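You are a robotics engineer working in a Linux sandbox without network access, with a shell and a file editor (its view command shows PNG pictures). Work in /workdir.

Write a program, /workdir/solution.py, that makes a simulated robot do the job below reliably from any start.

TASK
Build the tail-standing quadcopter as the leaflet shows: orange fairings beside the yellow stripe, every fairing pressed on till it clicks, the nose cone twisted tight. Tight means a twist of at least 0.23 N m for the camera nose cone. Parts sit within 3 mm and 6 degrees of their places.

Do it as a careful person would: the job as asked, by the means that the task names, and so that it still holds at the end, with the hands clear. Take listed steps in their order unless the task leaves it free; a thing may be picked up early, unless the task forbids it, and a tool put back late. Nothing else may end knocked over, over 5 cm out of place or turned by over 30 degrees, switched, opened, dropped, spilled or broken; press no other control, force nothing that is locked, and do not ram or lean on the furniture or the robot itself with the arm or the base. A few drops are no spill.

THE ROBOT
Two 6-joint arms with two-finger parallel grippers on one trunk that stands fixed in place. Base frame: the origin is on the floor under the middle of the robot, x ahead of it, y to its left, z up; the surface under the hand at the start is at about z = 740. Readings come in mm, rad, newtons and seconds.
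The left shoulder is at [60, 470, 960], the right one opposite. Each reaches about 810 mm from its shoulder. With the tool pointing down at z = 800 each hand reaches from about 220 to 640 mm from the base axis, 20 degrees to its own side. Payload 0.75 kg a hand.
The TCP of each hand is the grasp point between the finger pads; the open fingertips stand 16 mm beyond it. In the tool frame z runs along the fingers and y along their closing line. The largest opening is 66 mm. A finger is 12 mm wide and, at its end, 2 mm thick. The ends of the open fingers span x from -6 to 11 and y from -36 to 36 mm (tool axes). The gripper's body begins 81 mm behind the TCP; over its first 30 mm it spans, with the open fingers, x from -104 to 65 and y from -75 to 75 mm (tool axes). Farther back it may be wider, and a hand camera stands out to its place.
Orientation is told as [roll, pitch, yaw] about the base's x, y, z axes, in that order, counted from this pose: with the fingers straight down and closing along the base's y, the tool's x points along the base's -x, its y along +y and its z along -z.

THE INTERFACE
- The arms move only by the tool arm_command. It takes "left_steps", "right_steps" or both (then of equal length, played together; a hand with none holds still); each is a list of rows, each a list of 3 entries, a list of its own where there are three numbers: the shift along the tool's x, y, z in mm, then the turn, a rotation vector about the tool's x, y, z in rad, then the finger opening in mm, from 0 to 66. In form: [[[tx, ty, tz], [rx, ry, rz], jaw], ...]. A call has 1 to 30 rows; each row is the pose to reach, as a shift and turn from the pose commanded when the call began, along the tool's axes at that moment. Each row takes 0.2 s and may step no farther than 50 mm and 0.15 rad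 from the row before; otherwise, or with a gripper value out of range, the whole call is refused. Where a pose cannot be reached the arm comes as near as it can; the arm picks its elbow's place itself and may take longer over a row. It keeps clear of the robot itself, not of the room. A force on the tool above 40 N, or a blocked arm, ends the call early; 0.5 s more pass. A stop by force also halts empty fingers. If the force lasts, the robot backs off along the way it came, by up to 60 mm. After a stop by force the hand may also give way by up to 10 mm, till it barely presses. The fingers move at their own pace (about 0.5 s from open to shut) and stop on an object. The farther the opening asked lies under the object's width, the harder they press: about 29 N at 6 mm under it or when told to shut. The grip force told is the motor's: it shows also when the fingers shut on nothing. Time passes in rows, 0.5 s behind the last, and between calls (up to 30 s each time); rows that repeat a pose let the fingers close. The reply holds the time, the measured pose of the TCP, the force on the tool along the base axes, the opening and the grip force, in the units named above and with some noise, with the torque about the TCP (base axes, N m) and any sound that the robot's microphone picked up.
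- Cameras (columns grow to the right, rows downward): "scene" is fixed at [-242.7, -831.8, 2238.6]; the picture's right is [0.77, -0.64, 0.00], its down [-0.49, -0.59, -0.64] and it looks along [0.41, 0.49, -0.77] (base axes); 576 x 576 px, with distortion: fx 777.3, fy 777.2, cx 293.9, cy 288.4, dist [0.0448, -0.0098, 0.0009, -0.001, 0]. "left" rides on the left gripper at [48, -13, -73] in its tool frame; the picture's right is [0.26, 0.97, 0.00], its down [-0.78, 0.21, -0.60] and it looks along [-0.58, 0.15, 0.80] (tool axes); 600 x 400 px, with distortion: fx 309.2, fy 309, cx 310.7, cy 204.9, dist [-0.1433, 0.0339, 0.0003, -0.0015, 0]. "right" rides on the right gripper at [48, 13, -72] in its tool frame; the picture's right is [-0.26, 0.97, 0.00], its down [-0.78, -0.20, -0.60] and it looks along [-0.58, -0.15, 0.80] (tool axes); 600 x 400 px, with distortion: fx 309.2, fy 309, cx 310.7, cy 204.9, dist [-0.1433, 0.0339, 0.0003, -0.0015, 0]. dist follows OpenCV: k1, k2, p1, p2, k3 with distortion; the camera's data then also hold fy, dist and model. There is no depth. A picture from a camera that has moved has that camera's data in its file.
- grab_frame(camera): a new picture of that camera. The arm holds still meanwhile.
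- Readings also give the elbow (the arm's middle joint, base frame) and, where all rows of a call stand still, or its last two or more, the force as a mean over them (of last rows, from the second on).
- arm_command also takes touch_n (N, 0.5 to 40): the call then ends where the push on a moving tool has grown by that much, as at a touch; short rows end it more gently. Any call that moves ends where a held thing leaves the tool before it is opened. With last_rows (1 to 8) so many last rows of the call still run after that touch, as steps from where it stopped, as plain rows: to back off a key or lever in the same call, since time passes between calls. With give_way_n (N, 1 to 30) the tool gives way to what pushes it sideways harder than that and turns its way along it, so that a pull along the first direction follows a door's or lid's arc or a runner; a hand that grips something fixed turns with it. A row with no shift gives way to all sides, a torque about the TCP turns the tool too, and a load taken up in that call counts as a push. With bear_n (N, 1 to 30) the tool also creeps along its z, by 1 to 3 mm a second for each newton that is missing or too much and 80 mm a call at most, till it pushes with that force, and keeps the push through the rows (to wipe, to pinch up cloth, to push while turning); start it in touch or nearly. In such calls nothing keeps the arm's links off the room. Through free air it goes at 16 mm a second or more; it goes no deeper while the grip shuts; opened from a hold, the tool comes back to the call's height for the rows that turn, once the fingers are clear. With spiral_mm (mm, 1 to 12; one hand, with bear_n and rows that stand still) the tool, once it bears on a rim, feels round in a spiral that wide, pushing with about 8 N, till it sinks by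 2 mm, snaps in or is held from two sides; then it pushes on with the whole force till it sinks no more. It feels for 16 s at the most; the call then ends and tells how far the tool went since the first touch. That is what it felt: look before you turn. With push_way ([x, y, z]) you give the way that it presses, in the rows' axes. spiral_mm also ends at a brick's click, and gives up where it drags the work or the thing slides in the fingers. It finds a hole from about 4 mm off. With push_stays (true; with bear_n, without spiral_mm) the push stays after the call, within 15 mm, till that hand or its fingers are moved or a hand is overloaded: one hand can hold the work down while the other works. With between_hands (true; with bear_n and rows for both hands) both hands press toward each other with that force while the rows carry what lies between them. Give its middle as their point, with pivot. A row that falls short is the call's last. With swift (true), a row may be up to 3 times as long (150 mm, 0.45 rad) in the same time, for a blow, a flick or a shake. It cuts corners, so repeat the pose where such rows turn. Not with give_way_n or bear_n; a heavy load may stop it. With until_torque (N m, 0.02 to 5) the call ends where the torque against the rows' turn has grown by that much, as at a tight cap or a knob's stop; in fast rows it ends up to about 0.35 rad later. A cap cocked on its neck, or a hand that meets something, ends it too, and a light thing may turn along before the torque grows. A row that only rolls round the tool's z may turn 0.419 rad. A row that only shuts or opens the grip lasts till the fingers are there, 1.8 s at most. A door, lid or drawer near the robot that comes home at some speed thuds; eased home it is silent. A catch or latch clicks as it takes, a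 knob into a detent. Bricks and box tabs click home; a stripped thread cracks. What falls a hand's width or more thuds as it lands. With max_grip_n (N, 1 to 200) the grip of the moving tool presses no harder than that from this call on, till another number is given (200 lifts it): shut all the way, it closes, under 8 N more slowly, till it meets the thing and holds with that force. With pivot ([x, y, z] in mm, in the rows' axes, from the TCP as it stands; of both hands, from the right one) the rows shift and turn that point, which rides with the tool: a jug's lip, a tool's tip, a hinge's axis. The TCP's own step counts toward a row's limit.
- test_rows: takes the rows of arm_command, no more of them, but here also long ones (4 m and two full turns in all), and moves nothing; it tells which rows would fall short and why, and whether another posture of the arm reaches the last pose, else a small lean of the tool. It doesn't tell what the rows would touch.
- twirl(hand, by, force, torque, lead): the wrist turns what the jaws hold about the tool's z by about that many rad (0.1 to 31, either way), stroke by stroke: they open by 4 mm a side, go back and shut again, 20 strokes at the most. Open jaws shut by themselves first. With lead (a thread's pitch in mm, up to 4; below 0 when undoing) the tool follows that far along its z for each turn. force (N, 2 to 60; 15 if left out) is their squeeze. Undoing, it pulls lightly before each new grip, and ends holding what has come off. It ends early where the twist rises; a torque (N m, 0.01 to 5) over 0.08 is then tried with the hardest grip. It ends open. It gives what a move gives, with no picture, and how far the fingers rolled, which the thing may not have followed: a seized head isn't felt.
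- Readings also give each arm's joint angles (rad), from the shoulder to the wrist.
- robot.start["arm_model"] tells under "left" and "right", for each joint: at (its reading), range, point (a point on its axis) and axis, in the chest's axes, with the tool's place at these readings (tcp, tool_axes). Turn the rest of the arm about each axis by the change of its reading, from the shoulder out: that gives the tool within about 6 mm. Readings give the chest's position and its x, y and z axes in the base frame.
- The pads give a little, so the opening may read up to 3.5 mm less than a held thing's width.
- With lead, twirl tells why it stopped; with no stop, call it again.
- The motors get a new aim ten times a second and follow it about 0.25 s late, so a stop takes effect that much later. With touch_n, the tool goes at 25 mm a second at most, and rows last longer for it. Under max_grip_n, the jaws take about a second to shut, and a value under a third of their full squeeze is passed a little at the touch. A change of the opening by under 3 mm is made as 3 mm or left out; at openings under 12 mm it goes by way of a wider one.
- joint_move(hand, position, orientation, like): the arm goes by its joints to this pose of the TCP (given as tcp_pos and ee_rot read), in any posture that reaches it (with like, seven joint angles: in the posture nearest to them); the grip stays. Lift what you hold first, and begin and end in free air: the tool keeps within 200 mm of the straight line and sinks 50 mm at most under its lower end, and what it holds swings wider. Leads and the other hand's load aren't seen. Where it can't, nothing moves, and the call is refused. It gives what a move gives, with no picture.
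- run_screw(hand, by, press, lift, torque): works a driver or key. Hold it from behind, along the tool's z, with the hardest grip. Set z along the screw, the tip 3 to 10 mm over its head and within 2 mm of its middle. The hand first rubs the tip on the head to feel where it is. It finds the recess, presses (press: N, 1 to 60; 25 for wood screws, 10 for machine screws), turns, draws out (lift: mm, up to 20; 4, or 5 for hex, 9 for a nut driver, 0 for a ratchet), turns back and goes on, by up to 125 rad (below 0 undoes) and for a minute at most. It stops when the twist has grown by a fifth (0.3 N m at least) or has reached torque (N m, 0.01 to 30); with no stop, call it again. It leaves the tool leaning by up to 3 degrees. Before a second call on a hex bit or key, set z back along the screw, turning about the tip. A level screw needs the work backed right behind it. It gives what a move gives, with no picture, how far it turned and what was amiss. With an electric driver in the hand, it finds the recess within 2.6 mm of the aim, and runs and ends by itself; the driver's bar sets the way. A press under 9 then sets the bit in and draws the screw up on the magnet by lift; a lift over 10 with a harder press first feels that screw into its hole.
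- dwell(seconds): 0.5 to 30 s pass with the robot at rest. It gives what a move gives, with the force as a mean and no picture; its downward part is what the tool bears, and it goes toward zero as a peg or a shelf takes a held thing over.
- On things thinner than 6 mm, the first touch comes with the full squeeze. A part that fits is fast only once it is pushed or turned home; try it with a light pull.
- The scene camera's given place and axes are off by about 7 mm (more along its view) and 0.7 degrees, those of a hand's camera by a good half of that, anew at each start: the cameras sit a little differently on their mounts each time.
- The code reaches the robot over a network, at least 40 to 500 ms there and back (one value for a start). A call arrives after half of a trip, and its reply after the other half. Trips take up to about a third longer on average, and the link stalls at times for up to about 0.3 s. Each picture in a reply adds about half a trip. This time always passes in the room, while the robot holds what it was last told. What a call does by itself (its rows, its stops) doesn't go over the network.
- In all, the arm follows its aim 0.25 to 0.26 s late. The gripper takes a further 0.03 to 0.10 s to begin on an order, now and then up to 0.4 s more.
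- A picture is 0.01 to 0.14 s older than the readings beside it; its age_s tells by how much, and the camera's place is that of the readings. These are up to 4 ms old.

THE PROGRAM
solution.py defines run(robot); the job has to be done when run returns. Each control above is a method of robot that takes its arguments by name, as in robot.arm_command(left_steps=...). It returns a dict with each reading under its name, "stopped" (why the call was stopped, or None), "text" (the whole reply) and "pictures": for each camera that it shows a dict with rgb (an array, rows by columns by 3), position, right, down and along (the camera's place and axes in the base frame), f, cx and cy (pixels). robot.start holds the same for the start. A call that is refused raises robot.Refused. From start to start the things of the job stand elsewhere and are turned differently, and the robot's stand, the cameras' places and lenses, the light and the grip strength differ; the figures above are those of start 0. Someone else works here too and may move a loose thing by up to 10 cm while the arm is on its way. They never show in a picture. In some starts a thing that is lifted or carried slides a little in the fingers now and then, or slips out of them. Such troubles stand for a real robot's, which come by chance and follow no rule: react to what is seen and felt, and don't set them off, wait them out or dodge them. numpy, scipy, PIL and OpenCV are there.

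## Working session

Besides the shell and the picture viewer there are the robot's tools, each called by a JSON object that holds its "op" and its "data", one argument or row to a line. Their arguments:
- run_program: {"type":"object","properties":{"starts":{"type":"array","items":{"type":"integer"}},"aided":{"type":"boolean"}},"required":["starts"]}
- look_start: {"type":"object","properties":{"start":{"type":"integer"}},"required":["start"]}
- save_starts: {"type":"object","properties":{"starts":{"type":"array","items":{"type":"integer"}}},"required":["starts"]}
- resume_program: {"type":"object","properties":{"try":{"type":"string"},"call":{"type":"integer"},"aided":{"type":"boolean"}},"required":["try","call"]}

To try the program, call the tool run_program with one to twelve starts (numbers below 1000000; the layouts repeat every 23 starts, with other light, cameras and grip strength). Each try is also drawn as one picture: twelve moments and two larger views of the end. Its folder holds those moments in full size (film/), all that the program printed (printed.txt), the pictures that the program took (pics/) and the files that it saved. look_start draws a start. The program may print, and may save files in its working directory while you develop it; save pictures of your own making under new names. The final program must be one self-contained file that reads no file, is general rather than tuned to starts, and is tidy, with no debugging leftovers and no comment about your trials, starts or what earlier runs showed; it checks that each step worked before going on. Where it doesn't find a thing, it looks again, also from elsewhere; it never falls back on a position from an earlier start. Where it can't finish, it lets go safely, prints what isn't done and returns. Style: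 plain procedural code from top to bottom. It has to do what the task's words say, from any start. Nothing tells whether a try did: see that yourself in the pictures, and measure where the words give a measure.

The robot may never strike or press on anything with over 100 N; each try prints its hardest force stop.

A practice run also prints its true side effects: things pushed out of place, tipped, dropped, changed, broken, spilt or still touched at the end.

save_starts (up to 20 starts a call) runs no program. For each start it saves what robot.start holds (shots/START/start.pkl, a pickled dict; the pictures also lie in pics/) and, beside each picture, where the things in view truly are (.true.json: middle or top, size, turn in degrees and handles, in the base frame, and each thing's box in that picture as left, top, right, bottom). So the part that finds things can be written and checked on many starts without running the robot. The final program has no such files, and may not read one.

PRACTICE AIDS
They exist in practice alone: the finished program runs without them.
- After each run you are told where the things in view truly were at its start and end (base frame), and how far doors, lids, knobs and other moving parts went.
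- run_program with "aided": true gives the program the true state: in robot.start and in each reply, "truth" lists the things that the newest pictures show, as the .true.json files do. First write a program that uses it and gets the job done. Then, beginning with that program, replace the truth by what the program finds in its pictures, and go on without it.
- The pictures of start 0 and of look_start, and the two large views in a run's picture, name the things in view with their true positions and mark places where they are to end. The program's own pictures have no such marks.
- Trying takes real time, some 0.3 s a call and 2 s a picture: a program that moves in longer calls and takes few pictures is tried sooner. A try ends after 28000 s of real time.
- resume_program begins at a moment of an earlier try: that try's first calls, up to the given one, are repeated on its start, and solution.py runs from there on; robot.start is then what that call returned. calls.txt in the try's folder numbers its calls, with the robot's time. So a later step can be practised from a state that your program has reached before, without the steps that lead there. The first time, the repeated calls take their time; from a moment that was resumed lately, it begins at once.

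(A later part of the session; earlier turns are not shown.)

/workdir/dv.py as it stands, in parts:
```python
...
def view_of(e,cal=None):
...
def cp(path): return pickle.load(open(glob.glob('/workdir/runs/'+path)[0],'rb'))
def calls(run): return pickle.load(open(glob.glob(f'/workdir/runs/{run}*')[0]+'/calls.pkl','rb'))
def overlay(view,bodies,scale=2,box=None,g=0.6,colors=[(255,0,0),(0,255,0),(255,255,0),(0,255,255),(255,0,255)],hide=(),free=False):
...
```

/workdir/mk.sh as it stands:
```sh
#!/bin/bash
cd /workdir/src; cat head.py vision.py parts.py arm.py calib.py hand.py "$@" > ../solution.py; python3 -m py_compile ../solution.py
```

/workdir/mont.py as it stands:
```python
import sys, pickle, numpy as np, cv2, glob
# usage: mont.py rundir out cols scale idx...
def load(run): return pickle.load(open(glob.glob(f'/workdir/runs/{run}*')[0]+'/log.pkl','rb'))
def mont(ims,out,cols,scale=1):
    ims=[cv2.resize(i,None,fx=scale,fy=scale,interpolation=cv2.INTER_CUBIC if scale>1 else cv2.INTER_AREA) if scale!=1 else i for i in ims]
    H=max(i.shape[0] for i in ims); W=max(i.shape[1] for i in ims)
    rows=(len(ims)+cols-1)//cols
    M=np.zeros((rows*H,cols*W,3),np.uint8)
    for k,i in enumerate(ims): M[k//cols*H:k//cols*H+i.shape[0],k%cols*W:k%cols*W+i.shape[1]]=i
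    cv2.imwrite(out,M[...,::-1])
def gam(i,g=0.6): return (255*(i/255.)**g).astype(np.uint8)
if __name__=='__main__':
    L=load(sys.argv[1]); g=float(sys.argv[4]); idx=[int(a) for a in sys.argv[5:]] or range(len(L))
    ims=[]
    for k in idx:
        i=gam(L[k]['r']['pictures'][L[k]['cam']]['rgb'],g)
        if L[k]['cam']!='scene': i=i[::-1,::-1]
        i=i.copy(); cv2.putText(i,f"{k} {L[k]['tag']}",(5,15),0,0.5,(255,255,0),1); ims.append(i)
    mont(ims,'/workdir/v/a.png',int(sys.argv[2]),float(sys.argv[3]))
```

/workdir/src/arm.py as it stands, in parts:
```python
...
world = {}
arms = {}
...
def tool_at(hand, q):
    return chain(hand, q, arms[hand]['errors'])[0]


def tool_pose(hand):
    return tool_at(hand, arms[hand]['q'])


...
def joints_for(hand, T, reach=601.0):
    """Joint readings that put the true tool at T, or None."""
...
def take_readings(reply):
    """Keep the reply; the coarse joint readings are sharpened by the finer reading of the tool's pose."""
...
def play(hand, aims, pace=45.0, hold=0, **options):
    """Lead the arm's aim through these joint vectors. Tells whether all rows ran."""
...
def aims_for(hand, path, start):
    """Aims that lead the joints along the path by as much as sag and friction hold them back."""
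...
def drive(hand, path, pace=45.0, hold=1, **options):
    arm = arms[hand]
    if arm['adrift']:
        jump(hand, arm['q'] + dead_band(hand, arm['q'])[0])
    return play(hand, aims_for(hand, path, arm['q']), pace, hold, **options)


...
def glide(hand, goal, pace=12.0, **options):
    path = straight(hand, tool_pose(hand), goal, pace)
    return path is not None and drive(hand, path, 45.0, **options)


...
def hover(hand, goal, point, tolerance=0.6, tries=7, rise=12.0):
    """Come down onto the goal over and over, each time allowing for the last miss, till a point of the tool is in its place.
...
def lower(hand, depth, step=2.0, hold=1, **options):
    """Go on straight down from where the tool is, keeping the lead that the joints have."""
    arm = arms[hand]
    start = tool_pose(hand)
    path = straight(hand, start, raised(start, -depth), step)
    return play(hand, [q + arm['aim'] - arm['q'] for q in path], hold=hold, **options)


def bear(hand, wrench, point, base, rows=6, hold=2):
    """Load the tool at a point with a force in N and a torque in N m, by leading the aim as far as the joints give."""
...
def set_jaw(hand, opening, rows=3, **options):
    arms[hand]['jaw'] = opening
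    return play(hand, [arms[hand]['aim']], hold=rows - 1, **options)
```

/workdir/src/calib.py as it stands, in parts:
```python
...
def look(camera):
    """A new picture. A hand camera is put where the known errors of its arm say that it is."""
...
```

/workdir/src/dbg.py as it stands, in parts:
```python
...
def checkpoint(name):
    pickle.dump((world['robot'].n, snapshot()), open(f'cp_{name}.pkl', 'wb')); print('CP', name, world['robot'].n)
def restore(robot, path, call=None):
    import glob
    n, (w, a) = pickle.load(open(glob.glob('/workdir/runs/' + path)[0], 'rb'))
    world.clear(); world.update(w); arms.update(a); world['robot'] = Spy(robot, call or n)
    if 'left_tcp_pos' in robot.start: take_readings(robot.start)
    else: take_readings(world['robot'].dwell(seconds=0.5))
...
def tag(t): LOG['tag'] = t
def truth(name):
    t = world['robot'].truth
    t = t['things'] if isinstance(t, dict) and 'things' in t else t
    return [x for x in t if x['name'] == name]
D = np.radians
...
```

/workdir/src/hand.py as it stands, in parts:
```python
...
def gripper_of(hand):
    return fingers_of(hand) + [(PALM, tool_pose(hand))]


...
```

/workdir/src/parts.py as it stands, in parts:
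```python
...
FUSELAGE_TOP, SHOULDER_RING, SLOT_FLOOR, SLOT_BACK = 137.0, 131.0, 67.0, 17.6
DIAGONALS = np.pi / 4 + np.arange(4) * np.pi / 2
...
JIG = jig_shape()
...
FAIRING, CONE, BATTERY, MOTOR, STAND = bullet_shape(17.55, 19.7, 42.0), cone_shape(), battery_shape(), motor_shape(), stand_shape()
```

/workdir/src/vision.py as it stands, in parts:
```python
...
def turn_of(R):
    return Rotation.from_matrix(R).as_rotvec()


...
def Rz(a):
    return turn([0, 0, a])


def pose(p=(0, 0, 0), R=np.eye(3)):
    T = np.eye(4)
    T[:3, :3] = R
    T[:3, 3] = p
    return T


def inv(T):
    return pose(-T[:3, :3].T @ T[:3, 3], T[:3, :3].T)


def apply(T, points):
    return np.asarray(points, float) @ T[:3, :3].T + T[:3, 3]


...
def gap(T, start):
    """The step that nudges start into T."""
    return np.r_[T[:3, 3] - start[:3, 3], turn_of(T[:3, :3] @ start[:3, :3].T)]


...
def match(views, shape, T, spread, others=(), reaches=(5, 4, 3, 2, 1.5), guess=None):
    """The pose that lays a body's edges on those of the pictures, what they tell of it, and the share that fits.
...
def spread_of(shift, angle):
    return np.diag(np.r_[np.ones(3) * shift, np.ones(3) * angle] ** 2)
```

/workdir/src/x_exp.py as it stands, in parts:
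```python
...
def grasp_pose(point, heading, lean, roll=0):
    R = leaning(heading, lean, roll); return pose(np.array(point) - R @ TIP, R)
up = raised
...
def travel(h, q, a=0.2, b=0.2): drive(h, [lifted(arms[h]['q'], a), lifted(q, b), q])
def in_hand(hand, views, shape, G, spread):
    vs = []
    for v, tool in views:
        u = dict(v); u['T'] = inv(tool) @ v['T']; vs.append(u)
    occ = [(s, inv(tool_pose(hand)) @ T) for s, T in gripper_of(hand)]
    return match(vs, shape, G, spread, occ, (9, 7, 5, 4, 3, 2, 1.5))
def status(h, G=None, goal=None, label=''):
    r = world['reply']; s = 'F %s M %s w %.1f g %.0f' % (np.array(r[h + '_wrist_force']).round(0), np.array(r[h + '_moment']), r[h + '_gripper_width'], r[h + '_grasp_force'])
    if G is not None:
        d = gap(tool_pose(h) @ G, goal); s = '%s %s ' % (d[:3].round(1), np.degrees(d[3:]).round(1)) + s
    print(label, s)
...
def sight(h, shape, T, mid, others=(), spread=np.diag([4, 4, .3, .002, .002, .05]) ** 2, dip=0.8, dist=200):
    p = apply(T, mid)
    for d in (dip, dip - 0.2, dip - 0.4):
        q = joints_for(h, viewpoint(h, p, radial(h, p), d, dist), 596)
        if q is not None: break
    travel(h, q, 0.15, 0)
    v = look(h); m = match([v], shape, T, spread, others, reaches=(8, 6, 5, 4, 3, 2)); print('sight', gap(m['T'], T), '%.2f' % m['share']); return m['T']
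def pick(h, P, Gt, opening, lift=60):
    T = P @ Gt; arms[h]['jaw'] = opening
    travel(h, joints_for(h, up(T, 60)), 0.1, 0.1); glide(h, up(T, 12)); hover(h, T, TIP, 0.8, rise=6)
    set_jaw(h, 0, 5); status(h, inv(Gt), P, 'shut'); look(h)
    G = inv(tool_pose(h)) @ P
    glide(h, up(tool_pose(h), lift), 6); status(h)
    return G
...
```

{"op": "resume_program", "data": {
  "try": "013_start0",
  "call": 123,
  "aided": true
}}

```text
start 0: the program ran to its end; ended at 310 s after 74 calls; force stops 0; side effects: ts nose is still touched; picture: runs/016_start0/film.png
truly, at the start (base frame, mm): wing middle [564.0, 131.0, 772.0], turned 19.0 degrees; wing motor middle [451.0, -175.0, 771.0], turned -38.0 degrees; wing middle [473.0, 229.0, 772.0], turned -7.0 degrees; wing motor middle [418.0, -218.0, 771.0], turned -38.0 degrees; wing middle [404.0, 320.0, 772.0], turned -17.0 degrees; wing motor middle [385.0, -260.0, 771.0], turned -38.0 degrees; wing middle [532.0, 406.0, 772.0], turned -8.0 degrees; wing motor middle [352.0, -303.0, 771.0], turned -38.0 degrees; blue battery middle [682.0, -196.0, 777.0], turned -67.0 degrees; white fairing middle [612.0, -233.0, 761.0], turned 1.0 degrees; white fairing middle [625.0, -387.0, 761.0], turned -30.0 degrees; orange fairing middle [551.0, -174.0, 761.0], turned 14.0 degrees; orange fairing middle [546.0, -271.0, 761.0], turned 6.0 degrees; camera nose cone middle [686.0, -299.0, 778.0], turned -77.0 degrees; motor stand middle [402.0, -239.0, 759.0], turned -128.0 degrees; striped fuselage middle [525.0, 0.0, 812.0], turned -90.0 degrees
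truly, at the end (base frame, mm): wing middle [570.0, -43.0, 838.0], turned -44.0 degrees; wing middle [473.0, 229.0, 772.0], turned -7.0 degrees; wing motor middle [418.0, -218.0, 771.0], turned -38.0 degrees; wing middle [404.0, 320.0, 772.0], turned -17.0 degrees; wing motor middle [385.0, -261.0, 771.0], turned -38.0 degrees; wing middle [532.0, 406.0, 772.0], turned -8.0 degrees; wing motor middle [352.0, -303.0, 771.0], turned -38.0 degrees; blue battery middle [682.0, -199.0, 777.0], turned -68.0 degrees; white fairing middle [589.0, -62.0, 839.0], turned 95.0 degrees; white fairing middle [625.0, -387.0, 761.0], turned -30.0 degrees; orange fairing middle [551.0, -174.0, 761.0], turned 14.0 degrees; orange fairing middle [546.0, -271.0, 761.0], turned 6.0 degrees; camera nose cone middle [523.0, 1.0, 945.0], turned -15.0 degrees; striped fuselage middle [525.0, 1.0, 812.0], turned -90.0 degrees; leaflet middle [769.0, 76.0, 873.0], turned -92.0 degrees; motor stand middle [402.0, -239.0, 759.0], turned -128.0 degrees
2 -0.2 -0. ] F [-1. -1.  5.] M [-0.1   0.22  0.09] w 33.4 g 29
4 [ 1.2 -0.3  0.8] [ 0.2 -0.   0.2] F [-15. -10.   7.] M [ 0.01 -0.09  0.06] w 33.4 g 29
8 [ 1.5 -0.2  0.5] [ 0.6  0.  -0.1] F [ 8.  2. 12.] M [0.02 0.17 0.21] w 33.4 g 29
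12 [ 1.5 -0.1  0.5] [ 0.5 -0.1  0.1] F [-12.  -7.  13.] M [ 0.15 -0.05  0.05] w 33.4 g 28
16 [ 1.6 -0.1  0.4] [0.5 0.  0.1] F [-9. -6. 15.] M [ 0.19 -0.09  0.06] w 33.4 g 29
  !! 152  heard: snap
20 [ 1.3 -0.1 -0.5] [ 0.6 -0.  -0.2] F [-5. -4. 18.] M [-0.01 -0.06  0.09] w 33.4 g 29
24 [ 1.4 -0.  -0.5] [ 0.6  0.  -0. ] F [-10.  -6.  19.] M [ 0.18 -0.15 -0.07] w 33.4 g 28
28 [ 1.4 -0.1 -0.7] [ 0.6  0.  -0.1] F [ 9.  3. 24.] M [-0.13  0.05  0.23] w 33.5 g 28
 [ 1.2 -0.1 -0.4] [ 0.5  0.  -0.1] F [-2. -1.  4.] M [ 0.02  0.05 -0.04] w 33.5 g 28
{'name': 'white fairing', 'centre': [589.0, -62.0, 839.0], 'size': [35.0, 35.0, 42.0], 'yaw': 95.0, 'tilt': 0, 'foot_top_z': [818.0, 860.0]}
sight [ 1.45 -0.33 -0.7   0.   -0.   -0.02] 0.92
   hover [ 1.  -1.5 -1.9] [-3.  5. -4.  0.  1. -3.]
   hover [-0.3 -0.4 -0.4] [-1. -0.  1.  6.  1. -2.]
shut [ 0.4 -1.2 -0.4] [-0.1 -0.1 -0.1] F [-6. -2.  4.] M [-0.12  0.09  0.01] w 26.9 g 29
  !! 168 stopped in row 8 (right hand): the held thing left the tool; the commanded pose is now the measured one 
 F [8. 4. 2.] M [-0.07  0.19  0.05] w 0.0 g 21
inhand [-0.47  0.17 -0.01] [ 1.31 -1.73 -0.32] 0.16 12
   hover [ 0.3 -1.7 -0.3] [-4. -1.  0.  6.  4. -6.]
   hover [0.3 0.6 0.2] [-1. -0.  1.  5. -4. -2.]
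   hover [-0.2 -0.2 -0.6] [ -1.  -3.  10.   2. -10.  -1.]
 [ 0.2  0.5 -4.4] [0.2 0.  0. ] F [-0.  2.  4.] M [-0.15  0.11 -0.01] w 0.0 g 21
 [  0.3   0.6 -14.3] [0.2 0.  0.1] F [1. 1. 4.] M [-0.09  0.12 -0.02] w 0.0 g 21
 [ -0.3   0.7 -24.8] [0.2 0.1 0.1] F [1. 0. 3.] M [-0.16  0.12  0.01] w 0.0 g 20
 [ -0.2   0.8 -34.3] [ 0.2 -0.   0.2] F [2. 1. 4.] M [-0.11  0.16  0.03] w 0.0 g 21
 [ -0.6   0.3 -45.3] [0.1 0.1 0.3] F [2. 1. 2.] M [-0.11  0.15  0.06] w 0.0 g 21
[{'name': 'blue battery', 'centre': [682.0, -199.0, 777.0], 'size': [28.0, 28.0, 74.0], 'yaw': -68.0, 'tilt': 0, 'foot_top_z': [740.0, 814.0]}]
sight [-0.98 -0.53 -0.17 -0.   -0.    0.  ] 0.90
   hover [ 0.4 -1.1 -0.7] [-2.  2.  0. -3. -2.  8.]
   hover [ 0.3 -1.4 -0. ] [-2. -1.  3. -9. -5.  9.]
   hover [0.3 0.2 0.3] [ 1. -0.  1. -9. -4.  7.]
shut [ 0.3 -0.2  0.2] [-0.1  0.  -0.1] F [-9. -2.  4.] M [-0.02 -0.17  0.06] w 55.0 g 29
 F [ 3.  2. -7.] M [ 0.06 -0.11 -0.05] w 55.0 g 29
inhand [-0.32 -0.12  0.31] [ 0.11  0.04 -0.94] 0.68 121
CP cone 197
```

```bash
cd /workdir && head -12 runs/016_start0/printed.txt; python3 -c "
from dv import *
L=load('016'); print([(i,e['tag'],e['n']) for i,e in enumerate(L)])
for c in calls('016'):
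    if 165<=c['n']<=169 and c['name']!='grab_frame': print(c['n'],c['r']['text'][:900])
"; python3 mont.py 016 3 0.8 0.6 2 6 7 8 9 10 13 15 16
```

```text
   hover [ 1.1 -0.2 -0.3] [-2.  2. -2. -3. -3.  5.]
   hover [-0.1 -0.4 -0. ] [ 0.  0.  1. -3.  2.  6.]
shut [ 0.4  0.2 -0.3] [ 0.  -0.2  0.1] F [-2. -2.  4.] M [0.03 0.   0.08] w 33.5 g 29
 F [ 2.  1. -7.] M [ 0.13 -0.1   0.02] w 33.5 g 29
inhand [-0.14  0.11  0.66] [-0.51 -1.33  0.  ] 0.82 50
   hover [ 0.4 -0.9 -2.9] [-2.  4.  2.  3. -3. -1.]
   hover [ 0.8 -0.5  0.4] [ -1.   4. -10.  -2.   6.   3.]
   hover [-0.4 -0.6 -1.1] [-1.  4. -5. -1.  6.  2.]
   hover [-1.1 -0.6 -2.4] [-0.  4. -2. -1.  5.  3.]
   hover [0.5 0.2 1.9] [ 0. -4.  2.  0. -3.  3.]
   hover [0.1 0.2 0.5] [ 1. -5.  9. -0. -8. -3.]
 [0.4 0.5 7.1] [ 0.1 -0.2 -0.2] F [-2. -1.  3.] M [-0.12  0.14  0.05] w 33.4 g 29
[(0, 'fair', 129), (1, 'fair', 133), (2, 'fair', 141), (3, 'ins', 143), (4, 'ins', 145), (5, 'ins', 147), (6, 'ins', 155), (7, 'ins', 159), (8, 'bat', 161), (9, 'bat', 167), (10, 'bat', 171), (11, 'bat', 175), (12, 'bat', 181), (13, 'bat', 184), (14, 'cone', 186), (15, 'cone', 193), (16, 'cone', 196)]
165 clock: 257.3
left_tcp_pos: [296.4, 431.8, 1027.7]
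left_ee_rot: [-0.01, -0.177, -0.138]
left_wrist_force: [0.2, -0.5, -0.9]
left_mean force: [-0.06, -0.02, -0.04]
left_moment: [-0.01, -0.02, 0.02]
left_gripper_width: 66.0
left_grasp_force: 0.0
left_joint angles: [0.154, -0.508, 0.0, 2.168, 0.009, 1.307, 0.012]
left_elbow: [-33.1, 484.1, 1250.9]
right_tcp_pos: [678.9, -201.2, 812.5]
right_ee_rot: [0.021, -0.721, 0.363]
right_wrist_force: [-10.8, -3.2, 2.8]
right_mean force: [-9.1, -3.98, 2.91]
right_moment: [0.06, -0.11, -0.01]
right_gripper_width: 46.0
right_grasp_force: 0.1
right_joint angles: [0.414, 0.916, 0.0, 1.115, -0.033, 0.391, 0.066]
right_elbow: [310.9, -360.2, 1096.2]
right joints allow a turn about the tool's z of: [2.967, -3.142]
chest position: [-0.1, 0.1, 960.0]
chest axes: [[1.0, 0.0, 0.0], [0.0, 1.0, 0.0], [0.0, 0.0, 1.0]]
166 clock: 259.1
left_tcp_pos: [296.4, 431.8, 1027.7]
left_ee_rot: [-0.01, -0.177, -0.138]
left_wrist_force: [-0.8, 0.0, 1.0]
left_mean force: [-0.3, -0.11, -0.08]
left_moment: [-0.01, -0.02, 0.01]
left_gripper_width: 66.0
left_grasp_force: 0.1
left_joint angles: [0.154, -0.508, 0.0, 2.168, 0.009, 1.307, 0.012]
left_elbow: [-33.1, 484.1, 1250.9]
right_tcp_pos: [679.5, -201.9, 812.4]
right_ee_rot: [0.013, -0.723, 0.37]
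right_wrist_force: [-6.4, -2.4, 3.9]
right_mean force: [-6.4, -2.99, 3.31]
right_moment: [-0.12, 0.09, 0.01]
right_gripper_width: 26.9
right_grasp_force: 28.9
right_joint angles: [0.414, 0.916, 0.0, 1.115, -0.045, 0.389, 0.073]
right_elbow: [311.2, -360.1, 1095.2]
right joints allow a turn about the tool's z of: [2.967, -3.142]
chest position: [-0.1, 0.1, 960.0]
chest axes: [[1.0, 0.0, 0.0], [0.0, 1.0, 0.0], [0.0, 0.0, 1.0]]
168 clock: 261.7
left_tcp_pos: [296.4, 431.8, 1027.7]
left_ee_rot: [-0.01, -0.175, -0.138]
left_wrist_force: [-0.3, 0.1, -0.4]
left_moment: [-0.03, 0.01, -0.01]
left_gripper_width: 66.0
left_grasp_force: 0.1
left_joint angles: [0.154, -0.508, 0.0, 2.168, 0.009, 1.307, 0.012]
left_elbow: [-33.1, 484.1, 1250.9]
right_tcp_pos: [681.1, -201.2, 853.8]
right_ee_rot: [0.011, -0.726, 0.373]
right_wrist_force: [7.7, 3.7, 1.6]
right_moment: [-0.07, 0.19, 0.05]
right_gripper_width: 0.0
right_grasp_force: 20.8
right_joint angles: [0.414, 0.852, 0.0, 1.093, -0.033, 0.473, 0.059]
right_elbow: [303.1, -363.8, 1113.0]
right joints allow a turn about the tool's z of: [2.967, -3.142]
chest position: [-0.1, 0.1, 960.0]
chest axes: [[1.0, 0.0, 0.0], [0.0, 1.0, 0.0], [0.0, 0.0, 1.0]]
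stopped in row 8 (right hand): the held thing left the tool; the commanded pose is now the measured one
169 clock: 262.5
left_tcp_pos: [296.4, 431.8, 1027.7]
left_ee_rot: [-0.01, -0.175, -0.138]
left_wrist_force: [0.4, 0.1, 0.1]
left_moment: [0.0, -0.02, 0.01]
left_gripper_width: 66.0
left_grasp_force: 0.1
left_joint angles: [0.154, -0.508, 0.0, 2.168, 0.009, 1.307, 0.012]
left_elbow: [-33.1, 484.1, 1250.9]
right_tcp_pos: [681.0, -201.3, 853.7]
right_ee_rot: [0.011, -0.726, 0.373]
right_wrist_force: [2.3, 1.4, -0.2]
right_moment: [-0.07, 0.1, -0.02]
right_gripper_width: 0.0
right_grasp_force: 20.0
right_joint angles: [0.414, 0.852, 0.0, 1.093, -0.033, 0.473, 0.059]
right_elbow: [303.1, -363.8, 1113.0]
chest position: [-0.1, 0.1, 960.0]
chest axes: [[1.0, 0.0, 0.0], [0.0, 1.0, 0.0], [0.0, 0.0, 1.0]]
```

View /workdir/v/a.png

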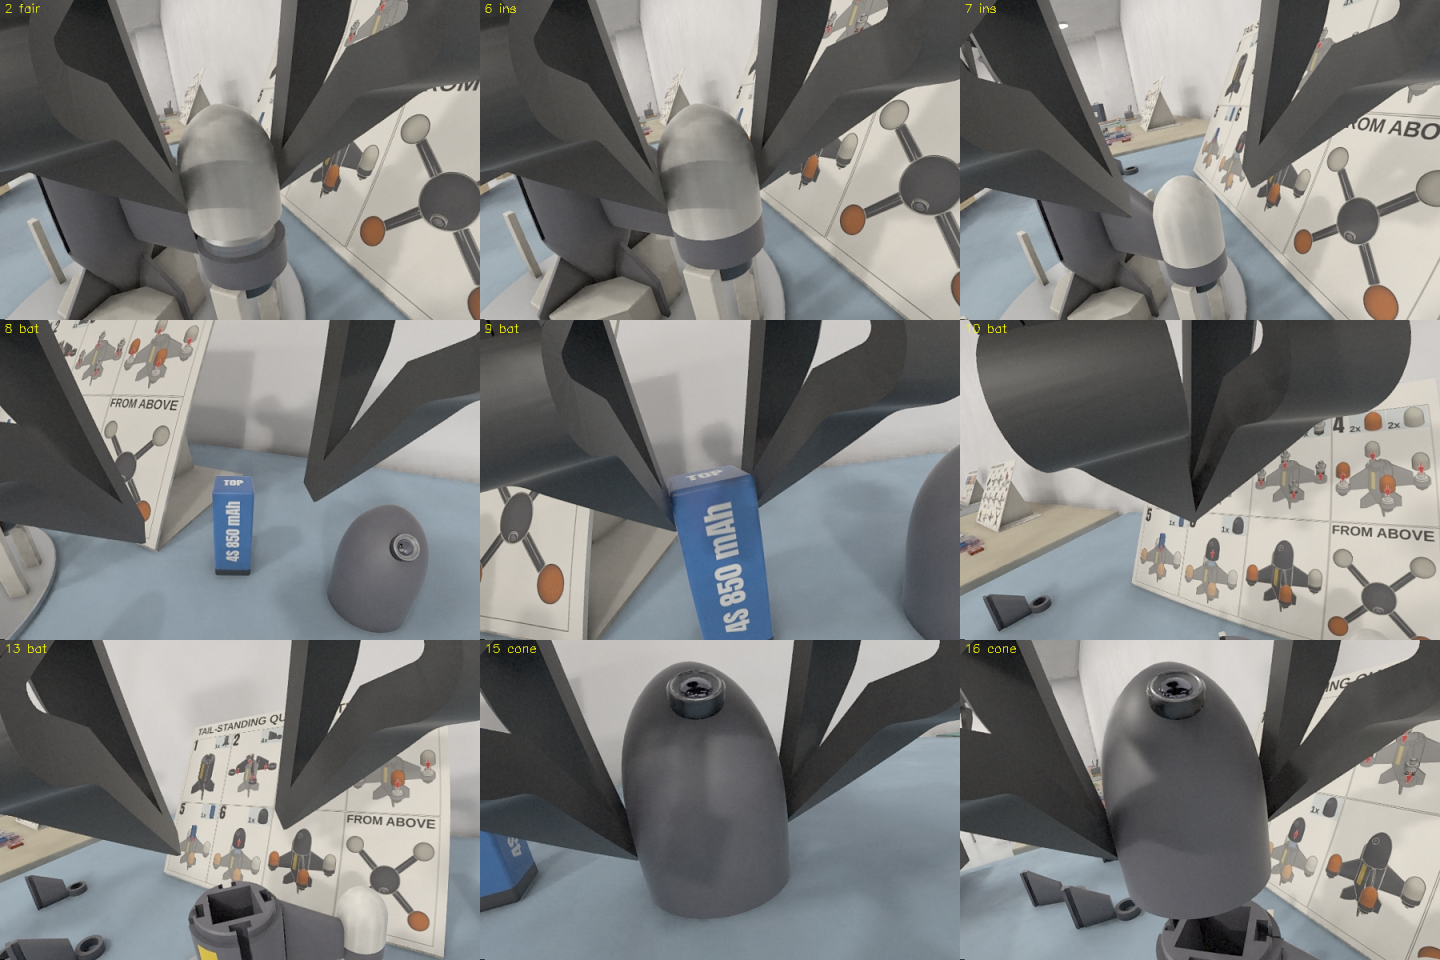

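```bash
cd /workdir && cat > src/e17.py <<'EOF'
def twist(h, centre, angle, step=0.05):
    arm = arms[h]; T = tool_pose(h); n = int(abs(angle) / step) + 1
    path = [joints_for(h, pose(centre) @ pose(R=Rz(angle * (k + 1) / n)) @ pose(-centre) @ T, 604) for k in range(n)]
    return path
@guarded
def run(robot):
    restore(robot, '016_start0/cp_cone.pkl'); h = 'right'; G = arms[h]['G']; Q = world['Q']
    glide(h, up(Q @ inv(G), 20)); hover(h, up(Q @ inv(G), 8), apply(G, [0, 0, 0]), 0.35); look(h)
    for k in range(4):
        lower(h, 3); status(h, G, Q)
    look(h)
    take_readings(world['robot'].dwell(seconds=0.5)); checkpoint('seat')
    path = twist(h, (tool_pose(h) @ G)[:3, 3], -D(60)); lead = arms[h]['aim'] - arms[h]['q']
    aims = aims_for(h, [joints_for(h, up(tool_at(h, q), -3), 604) for q in path], arms[h]['q'])
    for k in range(0, len(aims), 3):
        play(h, aims[k:k + 3], hold=1); status(h, G, Q)
    look(h); print(truth('camera nose cone'), truth('striped fuselage'))
    take_readings(world['robot'].dwell(seconds=0.5)); checkpoint('tw')
EOF
./mk.sh dbg.py x_exp.py e17.py
```

```text
(no output)
```

{"op": "resume_program", "data": {
  "try": "016_start0",
  "call": 197,
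  "aided": true
}}

```text
start 0: the program ran to its end; ended at 344 s after 24 calls; force stops 0; side effects: ts nose is still touched; picture: runs/017_start0/film.png
truly, at the start (base frame, mm): wing middle [564.0, 131.0, 772.0], turned 19.0 degrees; wing motor middle [451.0, -175.0, 771.0], turned -38.0 degrees; wing middle [473.0, 229.0, 772.0], turned -7.0 degrees; wing motor middle [418.0, -218.0, 771.0], turned -38.0 degrees; wing middle [404.0, 320.0, 772.0], turned -17.0 degrees; wing motor middle [385.0, -260.0, 771.0], turned -38.0 degrees; wing middle [532.0, 406.0, 772.0], turned -8.0 degrees; wing motor middle [352.0, -303.0, 771.0], turned -38.0 degrees; blue battery middle [682.0, -196.0, 777.0], turned -67.0 degrees; white fairing middle [612.0, -233.0, 761.0], turned 1.0 degrees; white fairing middle [625.0, -387.0, 761.0], turned -30.0 degrees; orange fairing middle [551.0, -174.0, 761.0], turned 14.0 degrees; orange fairing middle [546.0, -271.0, 761.0], turned 6.0 degrees; camera nose cone middle [686.0, -299.0, 778.0], turned -77.0 degrees; motor stand middle [402.0, -239.0, 759.0], turned -128.0 degrees; striped fuselage middle [525.0, 0.0, 812.0], turned -90.0 degrees
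truly, at the end (base frame, mm): wing middle [569.0, -44.0, 838.0], turned -46.0 degrees; wing motor middle [589.0, -63.0, 811.0], turned -1.0 degrees; wing middle [473.0, 229.0, 772.0], turned -7.0 degrees; wing motor middle [418.0, -218.0, 771.0], turned -38.0 degrees; wing middle [404.0, 320.0, 772.0], turned -17.0 degrees; wing motor middle [385.0, -261.0, 771.0], turned -38.0 degrees; wing middle [532.0, 406.0, 772.0], turned -8.0 degrees; wing motor middle [352.0, -303.0, 771.0], turned -38.0 degrees; white fairing middle [589.0, -63.0, 839.0], turned 92.0 degrees; white fairing middle [625.0, -387.0, 761.0], turned -30.0 degrees; orange fairing middle [551.0, -174.0, 761.0], turned 14.0 degrees; orange fairing middle [546.0, -271.0, 761.0], turned 6.0 degrees; camera nose cone middle [526.0, 1.0, 910.0], turned -75.0 degrees; striped fuselage middle [525.0, 1.0, 812.0], turned -90.0 degrees; leaflet middle [769.0, 76.0, 873.0], turned -92.0 degrees; motor stand middle [402.0, -239.0, 759.0], turned -128.0 degrees
   hover [ 0.3 -0.3 -0. ] [-2. -0.  1.  5. -1. -5.]
   hover [ 0.6 -0.9 -0.4] [-3. -1.  5.  8. -3. -5.]
   hover [ 0.6  0.3 -0.5] [-0.  1.  1.  2. -4. -3.]
   hover [-0.5 -1.2 -2.8] [-1.  2.  4.  2.  1. -5.]
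   hover [-0.4  0.2 -2. ] [ 0.  1.  7.  6. -7. -6.]
   hover [0.2 0.2 2.2] [-1. -4.  4.  7. -3. -5.]
   hover [-0.7 -0.  -0.3] [ 0. -1.  4.  1. -1. -1.]
 [-0.4  0.3  6.4] [0.1 0.  0.1] F [1. 1. 3.] M [-0.1   0.13  0.01] w 55.0 g 29
 [-0.1  1.   5.1] [ 0.4 -0.1 -0.1] F [2. 2. 4.] M [-0.19  0.19  0.08] w 55.0 g 29
 [0.2 1.6 4.9] [ 0.6 -0.1 -0.2] F [0. 0. 6.] M [-0.21  0.31  0.05] w 55.0 g 29
 [0.4 2.3 4.8] [ 0.9 -0.2 -0.1] F [4. 2. 8.] M [-0.21  0.29  0.08] w 55.0 g 29
CP seat 212
 [0.7 2.2 4.7] [ 1.2 -0.5 -8.8] F [11.  8.  0.] M [-0.14  0.3   0.18] w 55.0 g 29
 [0.9 2.3 4.5] [  1.3  -0.7 -17.2] F [11.  7.  0.] M [-0.11  0.3   0.15] w 55.0 g 28
 [1.4 2.  4.1] [  1.1  -0.6 -26. ] F [11. 10. -1.] M [-0.11  0.23  0.16] w 55.0 g 29
 [1.8 2.1 3.9] [  1.   -0.7 -34.6] F [-11. -13.   2.] M [0.07 0.04 0.09] w 55.0 g 29
 [1.7 1.7 3.8] [  1.1  -0.9 -43. ] F [-10. -13.   3.] M [ 0.01 -0.12  0.13] w 55.0 g 29
 [2.2 1.1 3.7] [  1.1  -0.8 -51.7] F [ -9. -12.   1.] M [ 0.07 -0.02  0.18] w 55.0 g 29
 [2.5 0.9 3.4] [  0.9  -0.8 -60.3] F [ -9. -14.   1.] M [ 0.07 -0.05  0.16] w 55.0 g 28
[{'name': 'camera nose cone', 'centre': [526.0, 1.0, 910.0], 'size': [56.0, 56.0, 76.0], 'yaw': -75.0, 'tilt': 0, 'foot_top_z': [872.0, 949.0]}] [{'name': 'striped fuselage', 'centre': [525.0, 1.0, 812.0], 'size': [67.0, 67.0, 131.0], 'yaw': -90.0, 'tilt': 0, 'foot_top_z': [746.0, 878.0]}]
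CP tw 221
```

```bash
cd /workdir && cat > v1.py <<'EOF'
from dv import *
w,a=cp('016_start0/cp_cone.pkl')[1]; G=a['right']['G']; ims=[]
for e in load('016')[-1:]+load('017'):
    v=view_of(e); T=tool_pose('right')@G; print(T[:3,3]-world['jig'][:3,3]+[525,0,740], np.degrees(turn_of(T[:3,:3])))
    occ=gripper_of('right')
    m=match([v],CONE,T,spread_of(2,0.04),occ,(9,7,5,4,3,2,1.5)); print('  cone',gap(m['T'],T),m['share'])
    m2=match([v],JIG,world['jig'],spread_of(2,0.01),occ+[(CONE,m['T'])],(9,7,5,4,3,2,1.5)); print('  jig',gap(pose((0,0,137))@m2['T'],pose((0,0,137))@world['jig']),m2['share'])
    ims.append(overlay(v,[(CONE,T),(JIG,world['jig'])],2,(apply(T,[0,0,10]),340,330),hide=occ))
mont(ims,'v/a.png',2)
EOF
python3 v1.py
```

```text
[522.09   0.59 907.83] [-0.07  0.51 74.16]
  cone [-0.02 -0.01  0.   -0.    0.   -0.  ] 0.6959164826566038
  jig [-0.07  0.38  0.29 -0.   -0.   -0.  ] 0.7045911882466762
[524.3   -0.04 878.67] [ 0.04  0.07 74.85]
  cone [-0.24 -0.53 -1.6   0.03 -0.01 -0.03] 0.6939016190862863
  jig [ 0.2  -0.44  0.19  0.   -0.   -0.  ] 0.6741262144186505
[525.43   2.3  875.83] [ 0.61 -0.8  74.74]
  cone [-0.4  -1.51 -1.77 -0.02  0.   -0.01] 0.767645902659407
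  jig [ 0.01 -0.38  0.31 -0.01 -0.    0.  ] 0.6984266180422025
[527.48   0.94 874.42] [ 0.23 -1.15 14.52]
  cone [-1.74 -0.33 -1.87 -0.01  0.03 -0.01] 0.6823072317017923
  jig [-0.04  0.02  0.78 -0.    0.01 -0.  ] 0.6658911221908985
```

View /workdir/v/a.png

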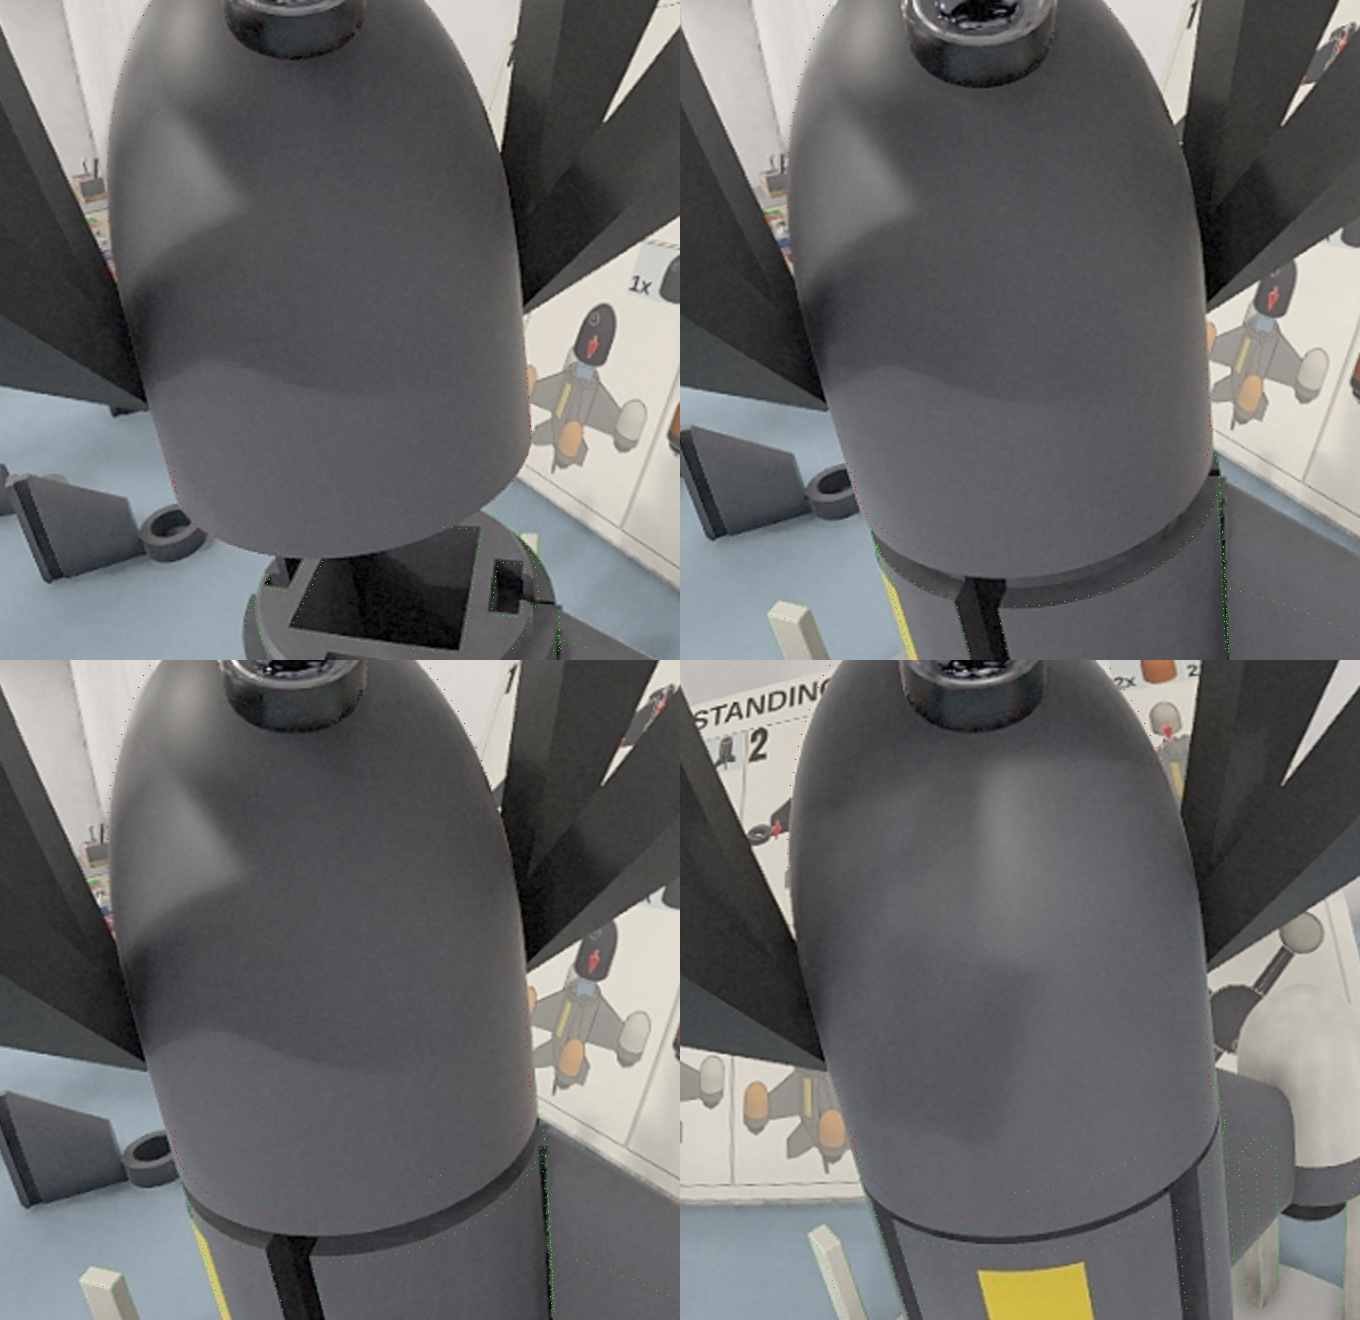

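```bash
cd /workdir && cat > src/e18.py <<'EOF'
def twist(h, centre, angle, step=0.05):
    arm = arms[h]; T = tool_pose(h); n = int(abs(angle) / step) + 1
    path = [joints_for(h, pose(centre) @ pose(R=Rz(angle * (k + 1) / n)) @ pose(-centre) @ T, 604) for k in range(n)]
    return path
@guarded
def run(robot):
    restore(robot, '017_start0/cp_tw.pkl'); h = 'right'; Q = world['Q']; c = Q[:3, 3] + [0.5, 0.5, 0]
    Gt = grasp_pose([0, 0, 19], 0, D(40))
    for stroke in range(2):
        set_jaw(h, 66, 4); look(h); t = truth('camera nose cone')[0]; print(t['centre'], t['yaw'], t['foot_top_z'], truth('striped fuselage')[0]['yaw'])
        T = lambda a: pose(c, Rz(D(a))) @ Gt
        drive(h, [joints_for(h, T(a), 604) for a in range(20, 86, 5)]); status(h, inv(Gt), pose(c, Rz(D(85))), 'open')
        set_jaw(h, 0, 4); status(h, inv(Gt), pose(c, Rz(D(85))), 'shut')
        angles = np.arange(82.5, 14, -2.5); aims = aims_for(h, [joints_for(h, T(a), 604) for a in angles], arms[h]['q'])
        for k in range(0, len(aims), 2):
            ok = play(h, aims[k:k + 2], hold=2); status(h, inv(Gt), pose(c, Rz(D(angles[k + 1]))), angles[k + 1])
            if not ok or world['reply']['right_moment'][2] > 0.7: break
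        else: continue
        break
    look(h); set_jaw(h, 66, 4); look(h); t = truth('camera nose cone')[0]; print(t['centre'], t['yaw'], t['foot_top_z'], truth('striped fuselage')[0]['yaw'])
EOF
./mk.sh dbg.py x_exp.py e18.py
```

```text
(no output)
```

{"op": "resume_program", "data": {
  "try": "017_start0",
  "call": 221,
  "aided": true
}}

```text
start 0: the program ran to its end; ended at 365 s after 15 calls; force stops 0; side effects: none; picture: runs/018_start0/film.png
truly, at the start (base frame, mm): wing middle [564.0, 131.0, 772.0], turned 19.0 degrees; wing motor middle [451.0, -175.0, 771.0], turned -38.0 degrees; wing middle [473.0, 229.0, 772.0], turned -7.0 degrees; wing motor middle [418.0, -218.0, 771.0], turned -38.0 degrees; wing middle [404.0, 320.0, 772.0], turned -17.0 degrees; wing motor middle [385.0, -260.0, 771.0], turned -38.0 degrees; wing middle [532.0, 406.0, 772.0], turned -8.0 degrees; wing motor middle [352.0, -303.0, 771.0], turned -38.0 degrees; blue battery middle [682.0, -196.0, 777.0], turned -67.0 degrees; white fairing middle [612.0, -233.0, 761.0], turned 1.0 degrees; white fairing middle [625.0, -387.0, 761.0], turned -30.0 degrees; orange fairing middle [551.0, -174.0, 761.0], turned 14.0 degrees; orange fairing middle [546.0, -271.0, 761.0], turned 6.0 degrees; camera nose cone middle [686.0, -299.0, 778.0], turned -77.0 degrees; motor stand middle [402.0, -239.0, 759.0], turned -128.0 degrees; striped fuselage middle [525.0, 0.0, 812.0], turned -90.0 degrees
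truly, at the end (base frame, mm): wing middle [569.0, -45.0, 838.0], turned -45.0 degrees; wing motor middle [589.0, -65.0, 811.0], turned 0.0 degrees; wing middle [473.0, 229.0, 772.0], turned -7.0 degrees; wing motor middle [418.0, -218.0, 771.0], turned -38.0 degrees; wing middle [404.0, 320.0, 772.0], turned -17.0 degrees; wing motor middle [385.0, -261.0, 771.0], turned -38.0 degrees; wing middle [532.0, 406.0, 772.0], turned -8.0 degrees; wing motor middle [352.0, -303.0, 771.0], turned -38.0 degrees; white fairing middle [588.0, -64.0, 839.0], turned 92.0 degrees; white fairing middle [625.0, -387.0, 761.0], turned -30.0 degrees; orange fairing middle [551.0, -174.0, 761.0], turned 14.0 degrees; orange fairing middle [546.0, -271.0, 761.0], turned 6.0 degrees; camera nose cone middle [525.0, -1.0, 909.0], turned -105.0 degrees; striped fuselage middle [525.0, -1.0, 811.0], turned -90.0 degrees; leaflet middle [769.0, 76.0, 873.0], turned -92.0 degrees; motor stand middle [402.0, -239.0, 759.0], turned -128.0 degrees
[525.0, 1.0, 910.0] -75.0 [872.0, 948.0] -90.0
open [-0.2 -0.5 -0.6] [0.1 0.  0.1] F [-14. -11.   1.] M [-0.02 -0.05 -0.11] w 66.0 g 0
shut [ 0.1 -0.4 -0.3] [0.1 0.2 0.2] F [-16. -11.   1.] M [ 0.07 -0.11 -0.06] w 54.5 g 29
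80.0 [-0.6 -0.1 -0.4] [ 0.  -0.   0.4] F [15. 11. -1.] M [0.07 0.14 0.23] w 54.5 g 29
75.0 [-0.5 -0.3 -0.7] [-0.2 -0.   0.2] F [16. 10. -2.] M [0.01 0.23 0.27] w 54.5 g 28
70.0 [-0.6 -0.6 -0.9] [-0.3 -0.   0.4] F [14. 11. -2.] M [0.04 0.24 0.27] w 54.5 g 29
65.0 [-0.5 -0.6 -0.8] [-0.2 -0.1  0.5] F [14. 10. -2.] M [-0.02  0.22  0.33] w 54.5 g 29
60.0 [-0.5 -0.7 -1.2] [ 0.1 -0.1  0.2] F [12.  9. -2.] M [-0.07  0.21  0.39] w 54.5 g 29
55.0 [-0.6 -0.6 -1.2] [-0.1 -0.   0.6] F [11.  8. -2.] M [-0.11  0.23  0.36] w 54.5 g 29
50.0 [-1.3 -0.  -1.2] [-0.4  0.1  0.4] F [12.  9. -2.] M [0.04 0.47 0.57] w 54.0 g 27
45.0 [-0.7  0.2 -1.6] [-0.7 -0.7  1.5] F [14. 11. -3.] M [0.   0.19 1.01] w 54.0 g 28
[525.0, -1.0, 909.0] -105.0 [871.0, 947.0] -90.0
```

```bash
cd /workdir
cat > src/e19.py <<'EOF'
def held(h, shape, G):
    views = [(look(h), tool_pose(h))]
    m = in_hand(h, views, shape, G, spread_of(3, 0.06)); d = gap(inv(G) @ m['T'], pose()); print('inhand %.0f' % world['reply']['clock'], d[:3], np.degrees(d[3:]), '%.2f %d' % (m['share'], m['count']), arms[h]['width'])
    return m['T']
@guarded
def run(robot):
    restore(robot, '013_start0/cp_motor_in.pkl', 123)
    off = world['jig'][:3, 3] - [525, 0, 740]
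    h = 'right'; tag('bat'); arms[h]['jaw'] = 66
    P = pose(np.array([682, -196, 740]) + off, Rz(D(23)))
    for z in (63, 56):
        arms[h]['jaw'] = 66; P = sight(h, BATTERY, P, [0, 0, 40], dip=0.6, dist=190)
        G = pick(h, P, grasp_pose([0, 0, z], 0, D(42)), 46, 8); G = held(h, BATTERY, G)
        for k in range(2):
            take_readings(world['robot'].dwell(seconds=4)); G = held(h, BATTERY, G)
        glide(h, up(tool_pose(h), 50), 6); G = held(h, BATTERY, G)
        if z == 63: glide(h, P @ inv(G), 6); set_jaw(h, 46, 4); glide(h, tool_pose(h) @ pose((0, 0, -60)))
    Q = world['jig'] @ pose((0, 0, FUSELAGE_TOP), Rz(DIAGONALS[0]))
    travel(h, joints_for(h, up(Q @ inv(G), 25)), 0.25, 0.1)
    G = held(h, BATTERY, G)
    hover(h, up(Q @ inv(G), 3), apply(G, [0, 0, 0]), 0.6); look(h)
    for k in (7, 10, 10, 10, 8):
        lower(h, k); status(h, G, Q)
    look(h); set_jaw(h, 40, 4); glide(h, tool_pose(h) @ pose((0, 0, -60))); look(h); print(truth('blue battery'))
    take_readings(world['robot'].dwell(seconds=0.5)); checkpoint('bat')
EOF
./mk.sh dbg.py x_exp.py e19.py
```

```text
(no output)
```

{"op": "resume_program", "data": {
  "try": "013_start0",
  "call": 123,
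  "aided": true
}}

```text
start 0: the program ran to its end; ended at 279 s after 54 calls; force stops 0; side effects: none; picture: runs/019_start0/film.png
truly, at the start (base frame, mm): wing middle [564.0, 131.0, 772.0], turned 19.0 degrees; wing motor middle [451.0, -175.0, 771.0], turned -38.0 degrees; wing middle [473.0, 229.0, 772.0], turned -7.0 degrees; wing motor middle [418.0, -218.0, 771.0], turned -38.0 degrees; wing middle [404.0, 320.0, 772.0], turned -17.0 degrees; wing motor middle [385.0, -260.0, 771.0], turned -38.0 degrees; wing middle [532.0, 406.0, 772.0], turned -8.0 degrees; wing motor middle [352.0, -303.0, 771.0], turned -38.0 degrees; blue battery middle [682.0, -196.0, 777.0], turned -67.0 degrees; white fairing middle [612.0, -233.0, 761.0], turned 1.0 degrees; white fairing middle [625.0, -387.0, 761.0], turned -30.0 degrees; orange fairing middle [551.0, -174.0, 761.0], turned 14.0 degrees; orange fairing middle [546.0, -271.0, 761.0], turned 6.0 degrees; camera nose cone middle [686.0, -299.0, 778.0], turned -77.0 degrees; motor stand middle [402.0, -239.0, 759.0], turned -128.0 degrees; striped fuselage middle [525.0, 0.0, 812.0], turned -90.0 degrees
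truly, at the end (base frame, mm): wing middle [569.0, -44.0, 838.0], turned -44.0 degrees; wing motor middle [589.0, -62.0, 811.0], turned -6.0 degrees; wing middle [473.0, 229.0, 772.0], turned -7.0 degrees; wing motor middle [418.0, -218.0, 771.0], turned -38.0 degrees; wing middle [404.0, 320.0, 772.0], turned -17.0 degrees; wing motor middle [385.0, -261.0, 771.0], turned -38.0 degrees; wing middle [532.0, 406.0, 772.0], turned -8.0 degrees; wing motor middle [352.0, -303.0, 771.0], turned -38.0 degrees; blue battery middle [524.0, 0.0, 858.0], turned -45.0 degrees; white fairing middle [612.0, -233.0, 761.0], turned 1.0 degrees; white fairing middle [625.0, -387.0, 761.0], turned -30.0 degrees; orange fairing middle [551.0, -174.0, 761.0], turned 14.0 degrees; orange fairing middle [546.0, -271.0, 761.0], turned 6.0 degrees; camera nose cone middle [686.0, -299.0, 778.0], turned -77.0 degrees; striped fuselage middle [525.0, 0.0, 811.0], turned -90.0 degrees; motor stand middle [402.0, -239.0, 759.0], turned -128.0 degrees
sight [ 1.28 -0.11 -0.52  0.   -0.   -0.01] 0.90
   hover [ 1.4 -0.6 -0.3] [-1.  3. -2. -5. -5.  6.]
   hover [-0.7 -1.7 -2.5] [-1.  1.  5. -9. -1.  8.]
   hover [1.5 0.1 2.1] [-0.  0. -7. -3.  4.  6.]
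   hover [-0.6 -0.1 -0.9] [ -1.  -0.   2.   7.  -1. -10.]
shut [-0.5 -0.3 -0.9] [-0.   0.1  0.2] F [-6. -3.  4.] M [-0.15  0.09  0.  ] w 26.8 g 29
 F [ 1.  2. -8.] M [ 0.04 -0.14 -0.03] w 26.8 g 29
inhand 208 [-1.09  0.56  0.93] [0.31 1.02 1.82] 0.95 147 26.8
inhand 213 [ 0.12  0.03 -0.01] [ 0.06 -0.05 -0.03] 0.95 147 26.8
inhand 218 [ 0.02  0.01 -0.  ] [ 0.03 -0.01 -0.02] 0.96 149 26.8
inhand 220 [-0.   -0.13 -0.06] [-0.15  0.12  0.05] 0.91 141 26.8
sight [ 1.6  -1.39 -0.37  0.   -0.   -0.03] 0.93
   hover [ 2.4 -0.5  0.7] [ -1.   3.  -3. -10. -10.  12.]
   hover [-0.6 -1.4 -1.5] [-1. -1.  6. -8. -3.  5.]
   hover [-0.9 -0.3 -0.5] [ 1. -2.  6. -6. -3.  8.]
shut [-0.8 -0.2 -0.5] [ 0.   0.  -0.1] F [-5. -2.  4.] M [-0.16  0.08  0.03] w 26.8 g 29
 F [ 8.  4. -7.] M [ 0.11  0.09 -0.1 ] w 26.8 g 29
inhand 243 [-1.67  0.47  0.92] [0.12 1.86 1.65] 0.82 142 26.8
inhand 247 [ 0.01  0.03 -0.  ] [ 0.06 -0.01 -0.05] 0.83 145 26.8
inhand 252 [0.01 0.02 0.01] [ 0.05 -0.03 -0.03] 0.84 147 26.8
inhand 255 [0.07 0.01 0.19] [ 0.08 -0.52 -0.21] 0.90 158 26.8
inhand 258 [-0.    0.08  0.22] [-0.16 -0.57  0.24] 0.95 169 26.8
   hover [ 1.  -1.  -2.6] [-1.  4.  2. -5. -3.  4.]
   hover [-0.4 -0.7 -2. ] [-0. -0.  6. -1. -4.  4.]
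   hover [0.1 0.3 0.8] [-0. -2.  3.  2. -5.  2.]
 [-0.5  0.5 -2.5] [ 0.5 -0.1 -0.1] F [2. 1. 3.] M [-0.09  0.09  0.02] w 26.8 g 29
 [ -0.6   0.5 -13.8] [0.2 0.1 0. ] F [-0.  0.  3.] M [-0.16  0.14  0.01] w 26.8 g 29
 [ -0.2   1.1 -22.7] [ 0.3 -0.   0.1] F [0. 0. 3.] M [-0.13  0.15  0.07] w 26.8 g 29
 [ -0.3   0.9 -30.2] [ 0.4 -0.3  0.3] F [2. 1. 5.] M [-0.15  0.22  0.1 ] w 26.8 g 29
 [ -0.1   1.2 -38.9] [ 0.4 -0.3  0.3] F [2. 1. 3.] M [-0.29  0.24  0.14] w 26.8 g 29
[{'name': 'blue battery', 'centre': [524.0, 0.0, 858.0], 'size': [28.0, 28.0, 74.0], 'yaw': -45.0, 'tilt': 0, 'foot_top_z': [821.0, 895.0]}]
CP bat 177
```

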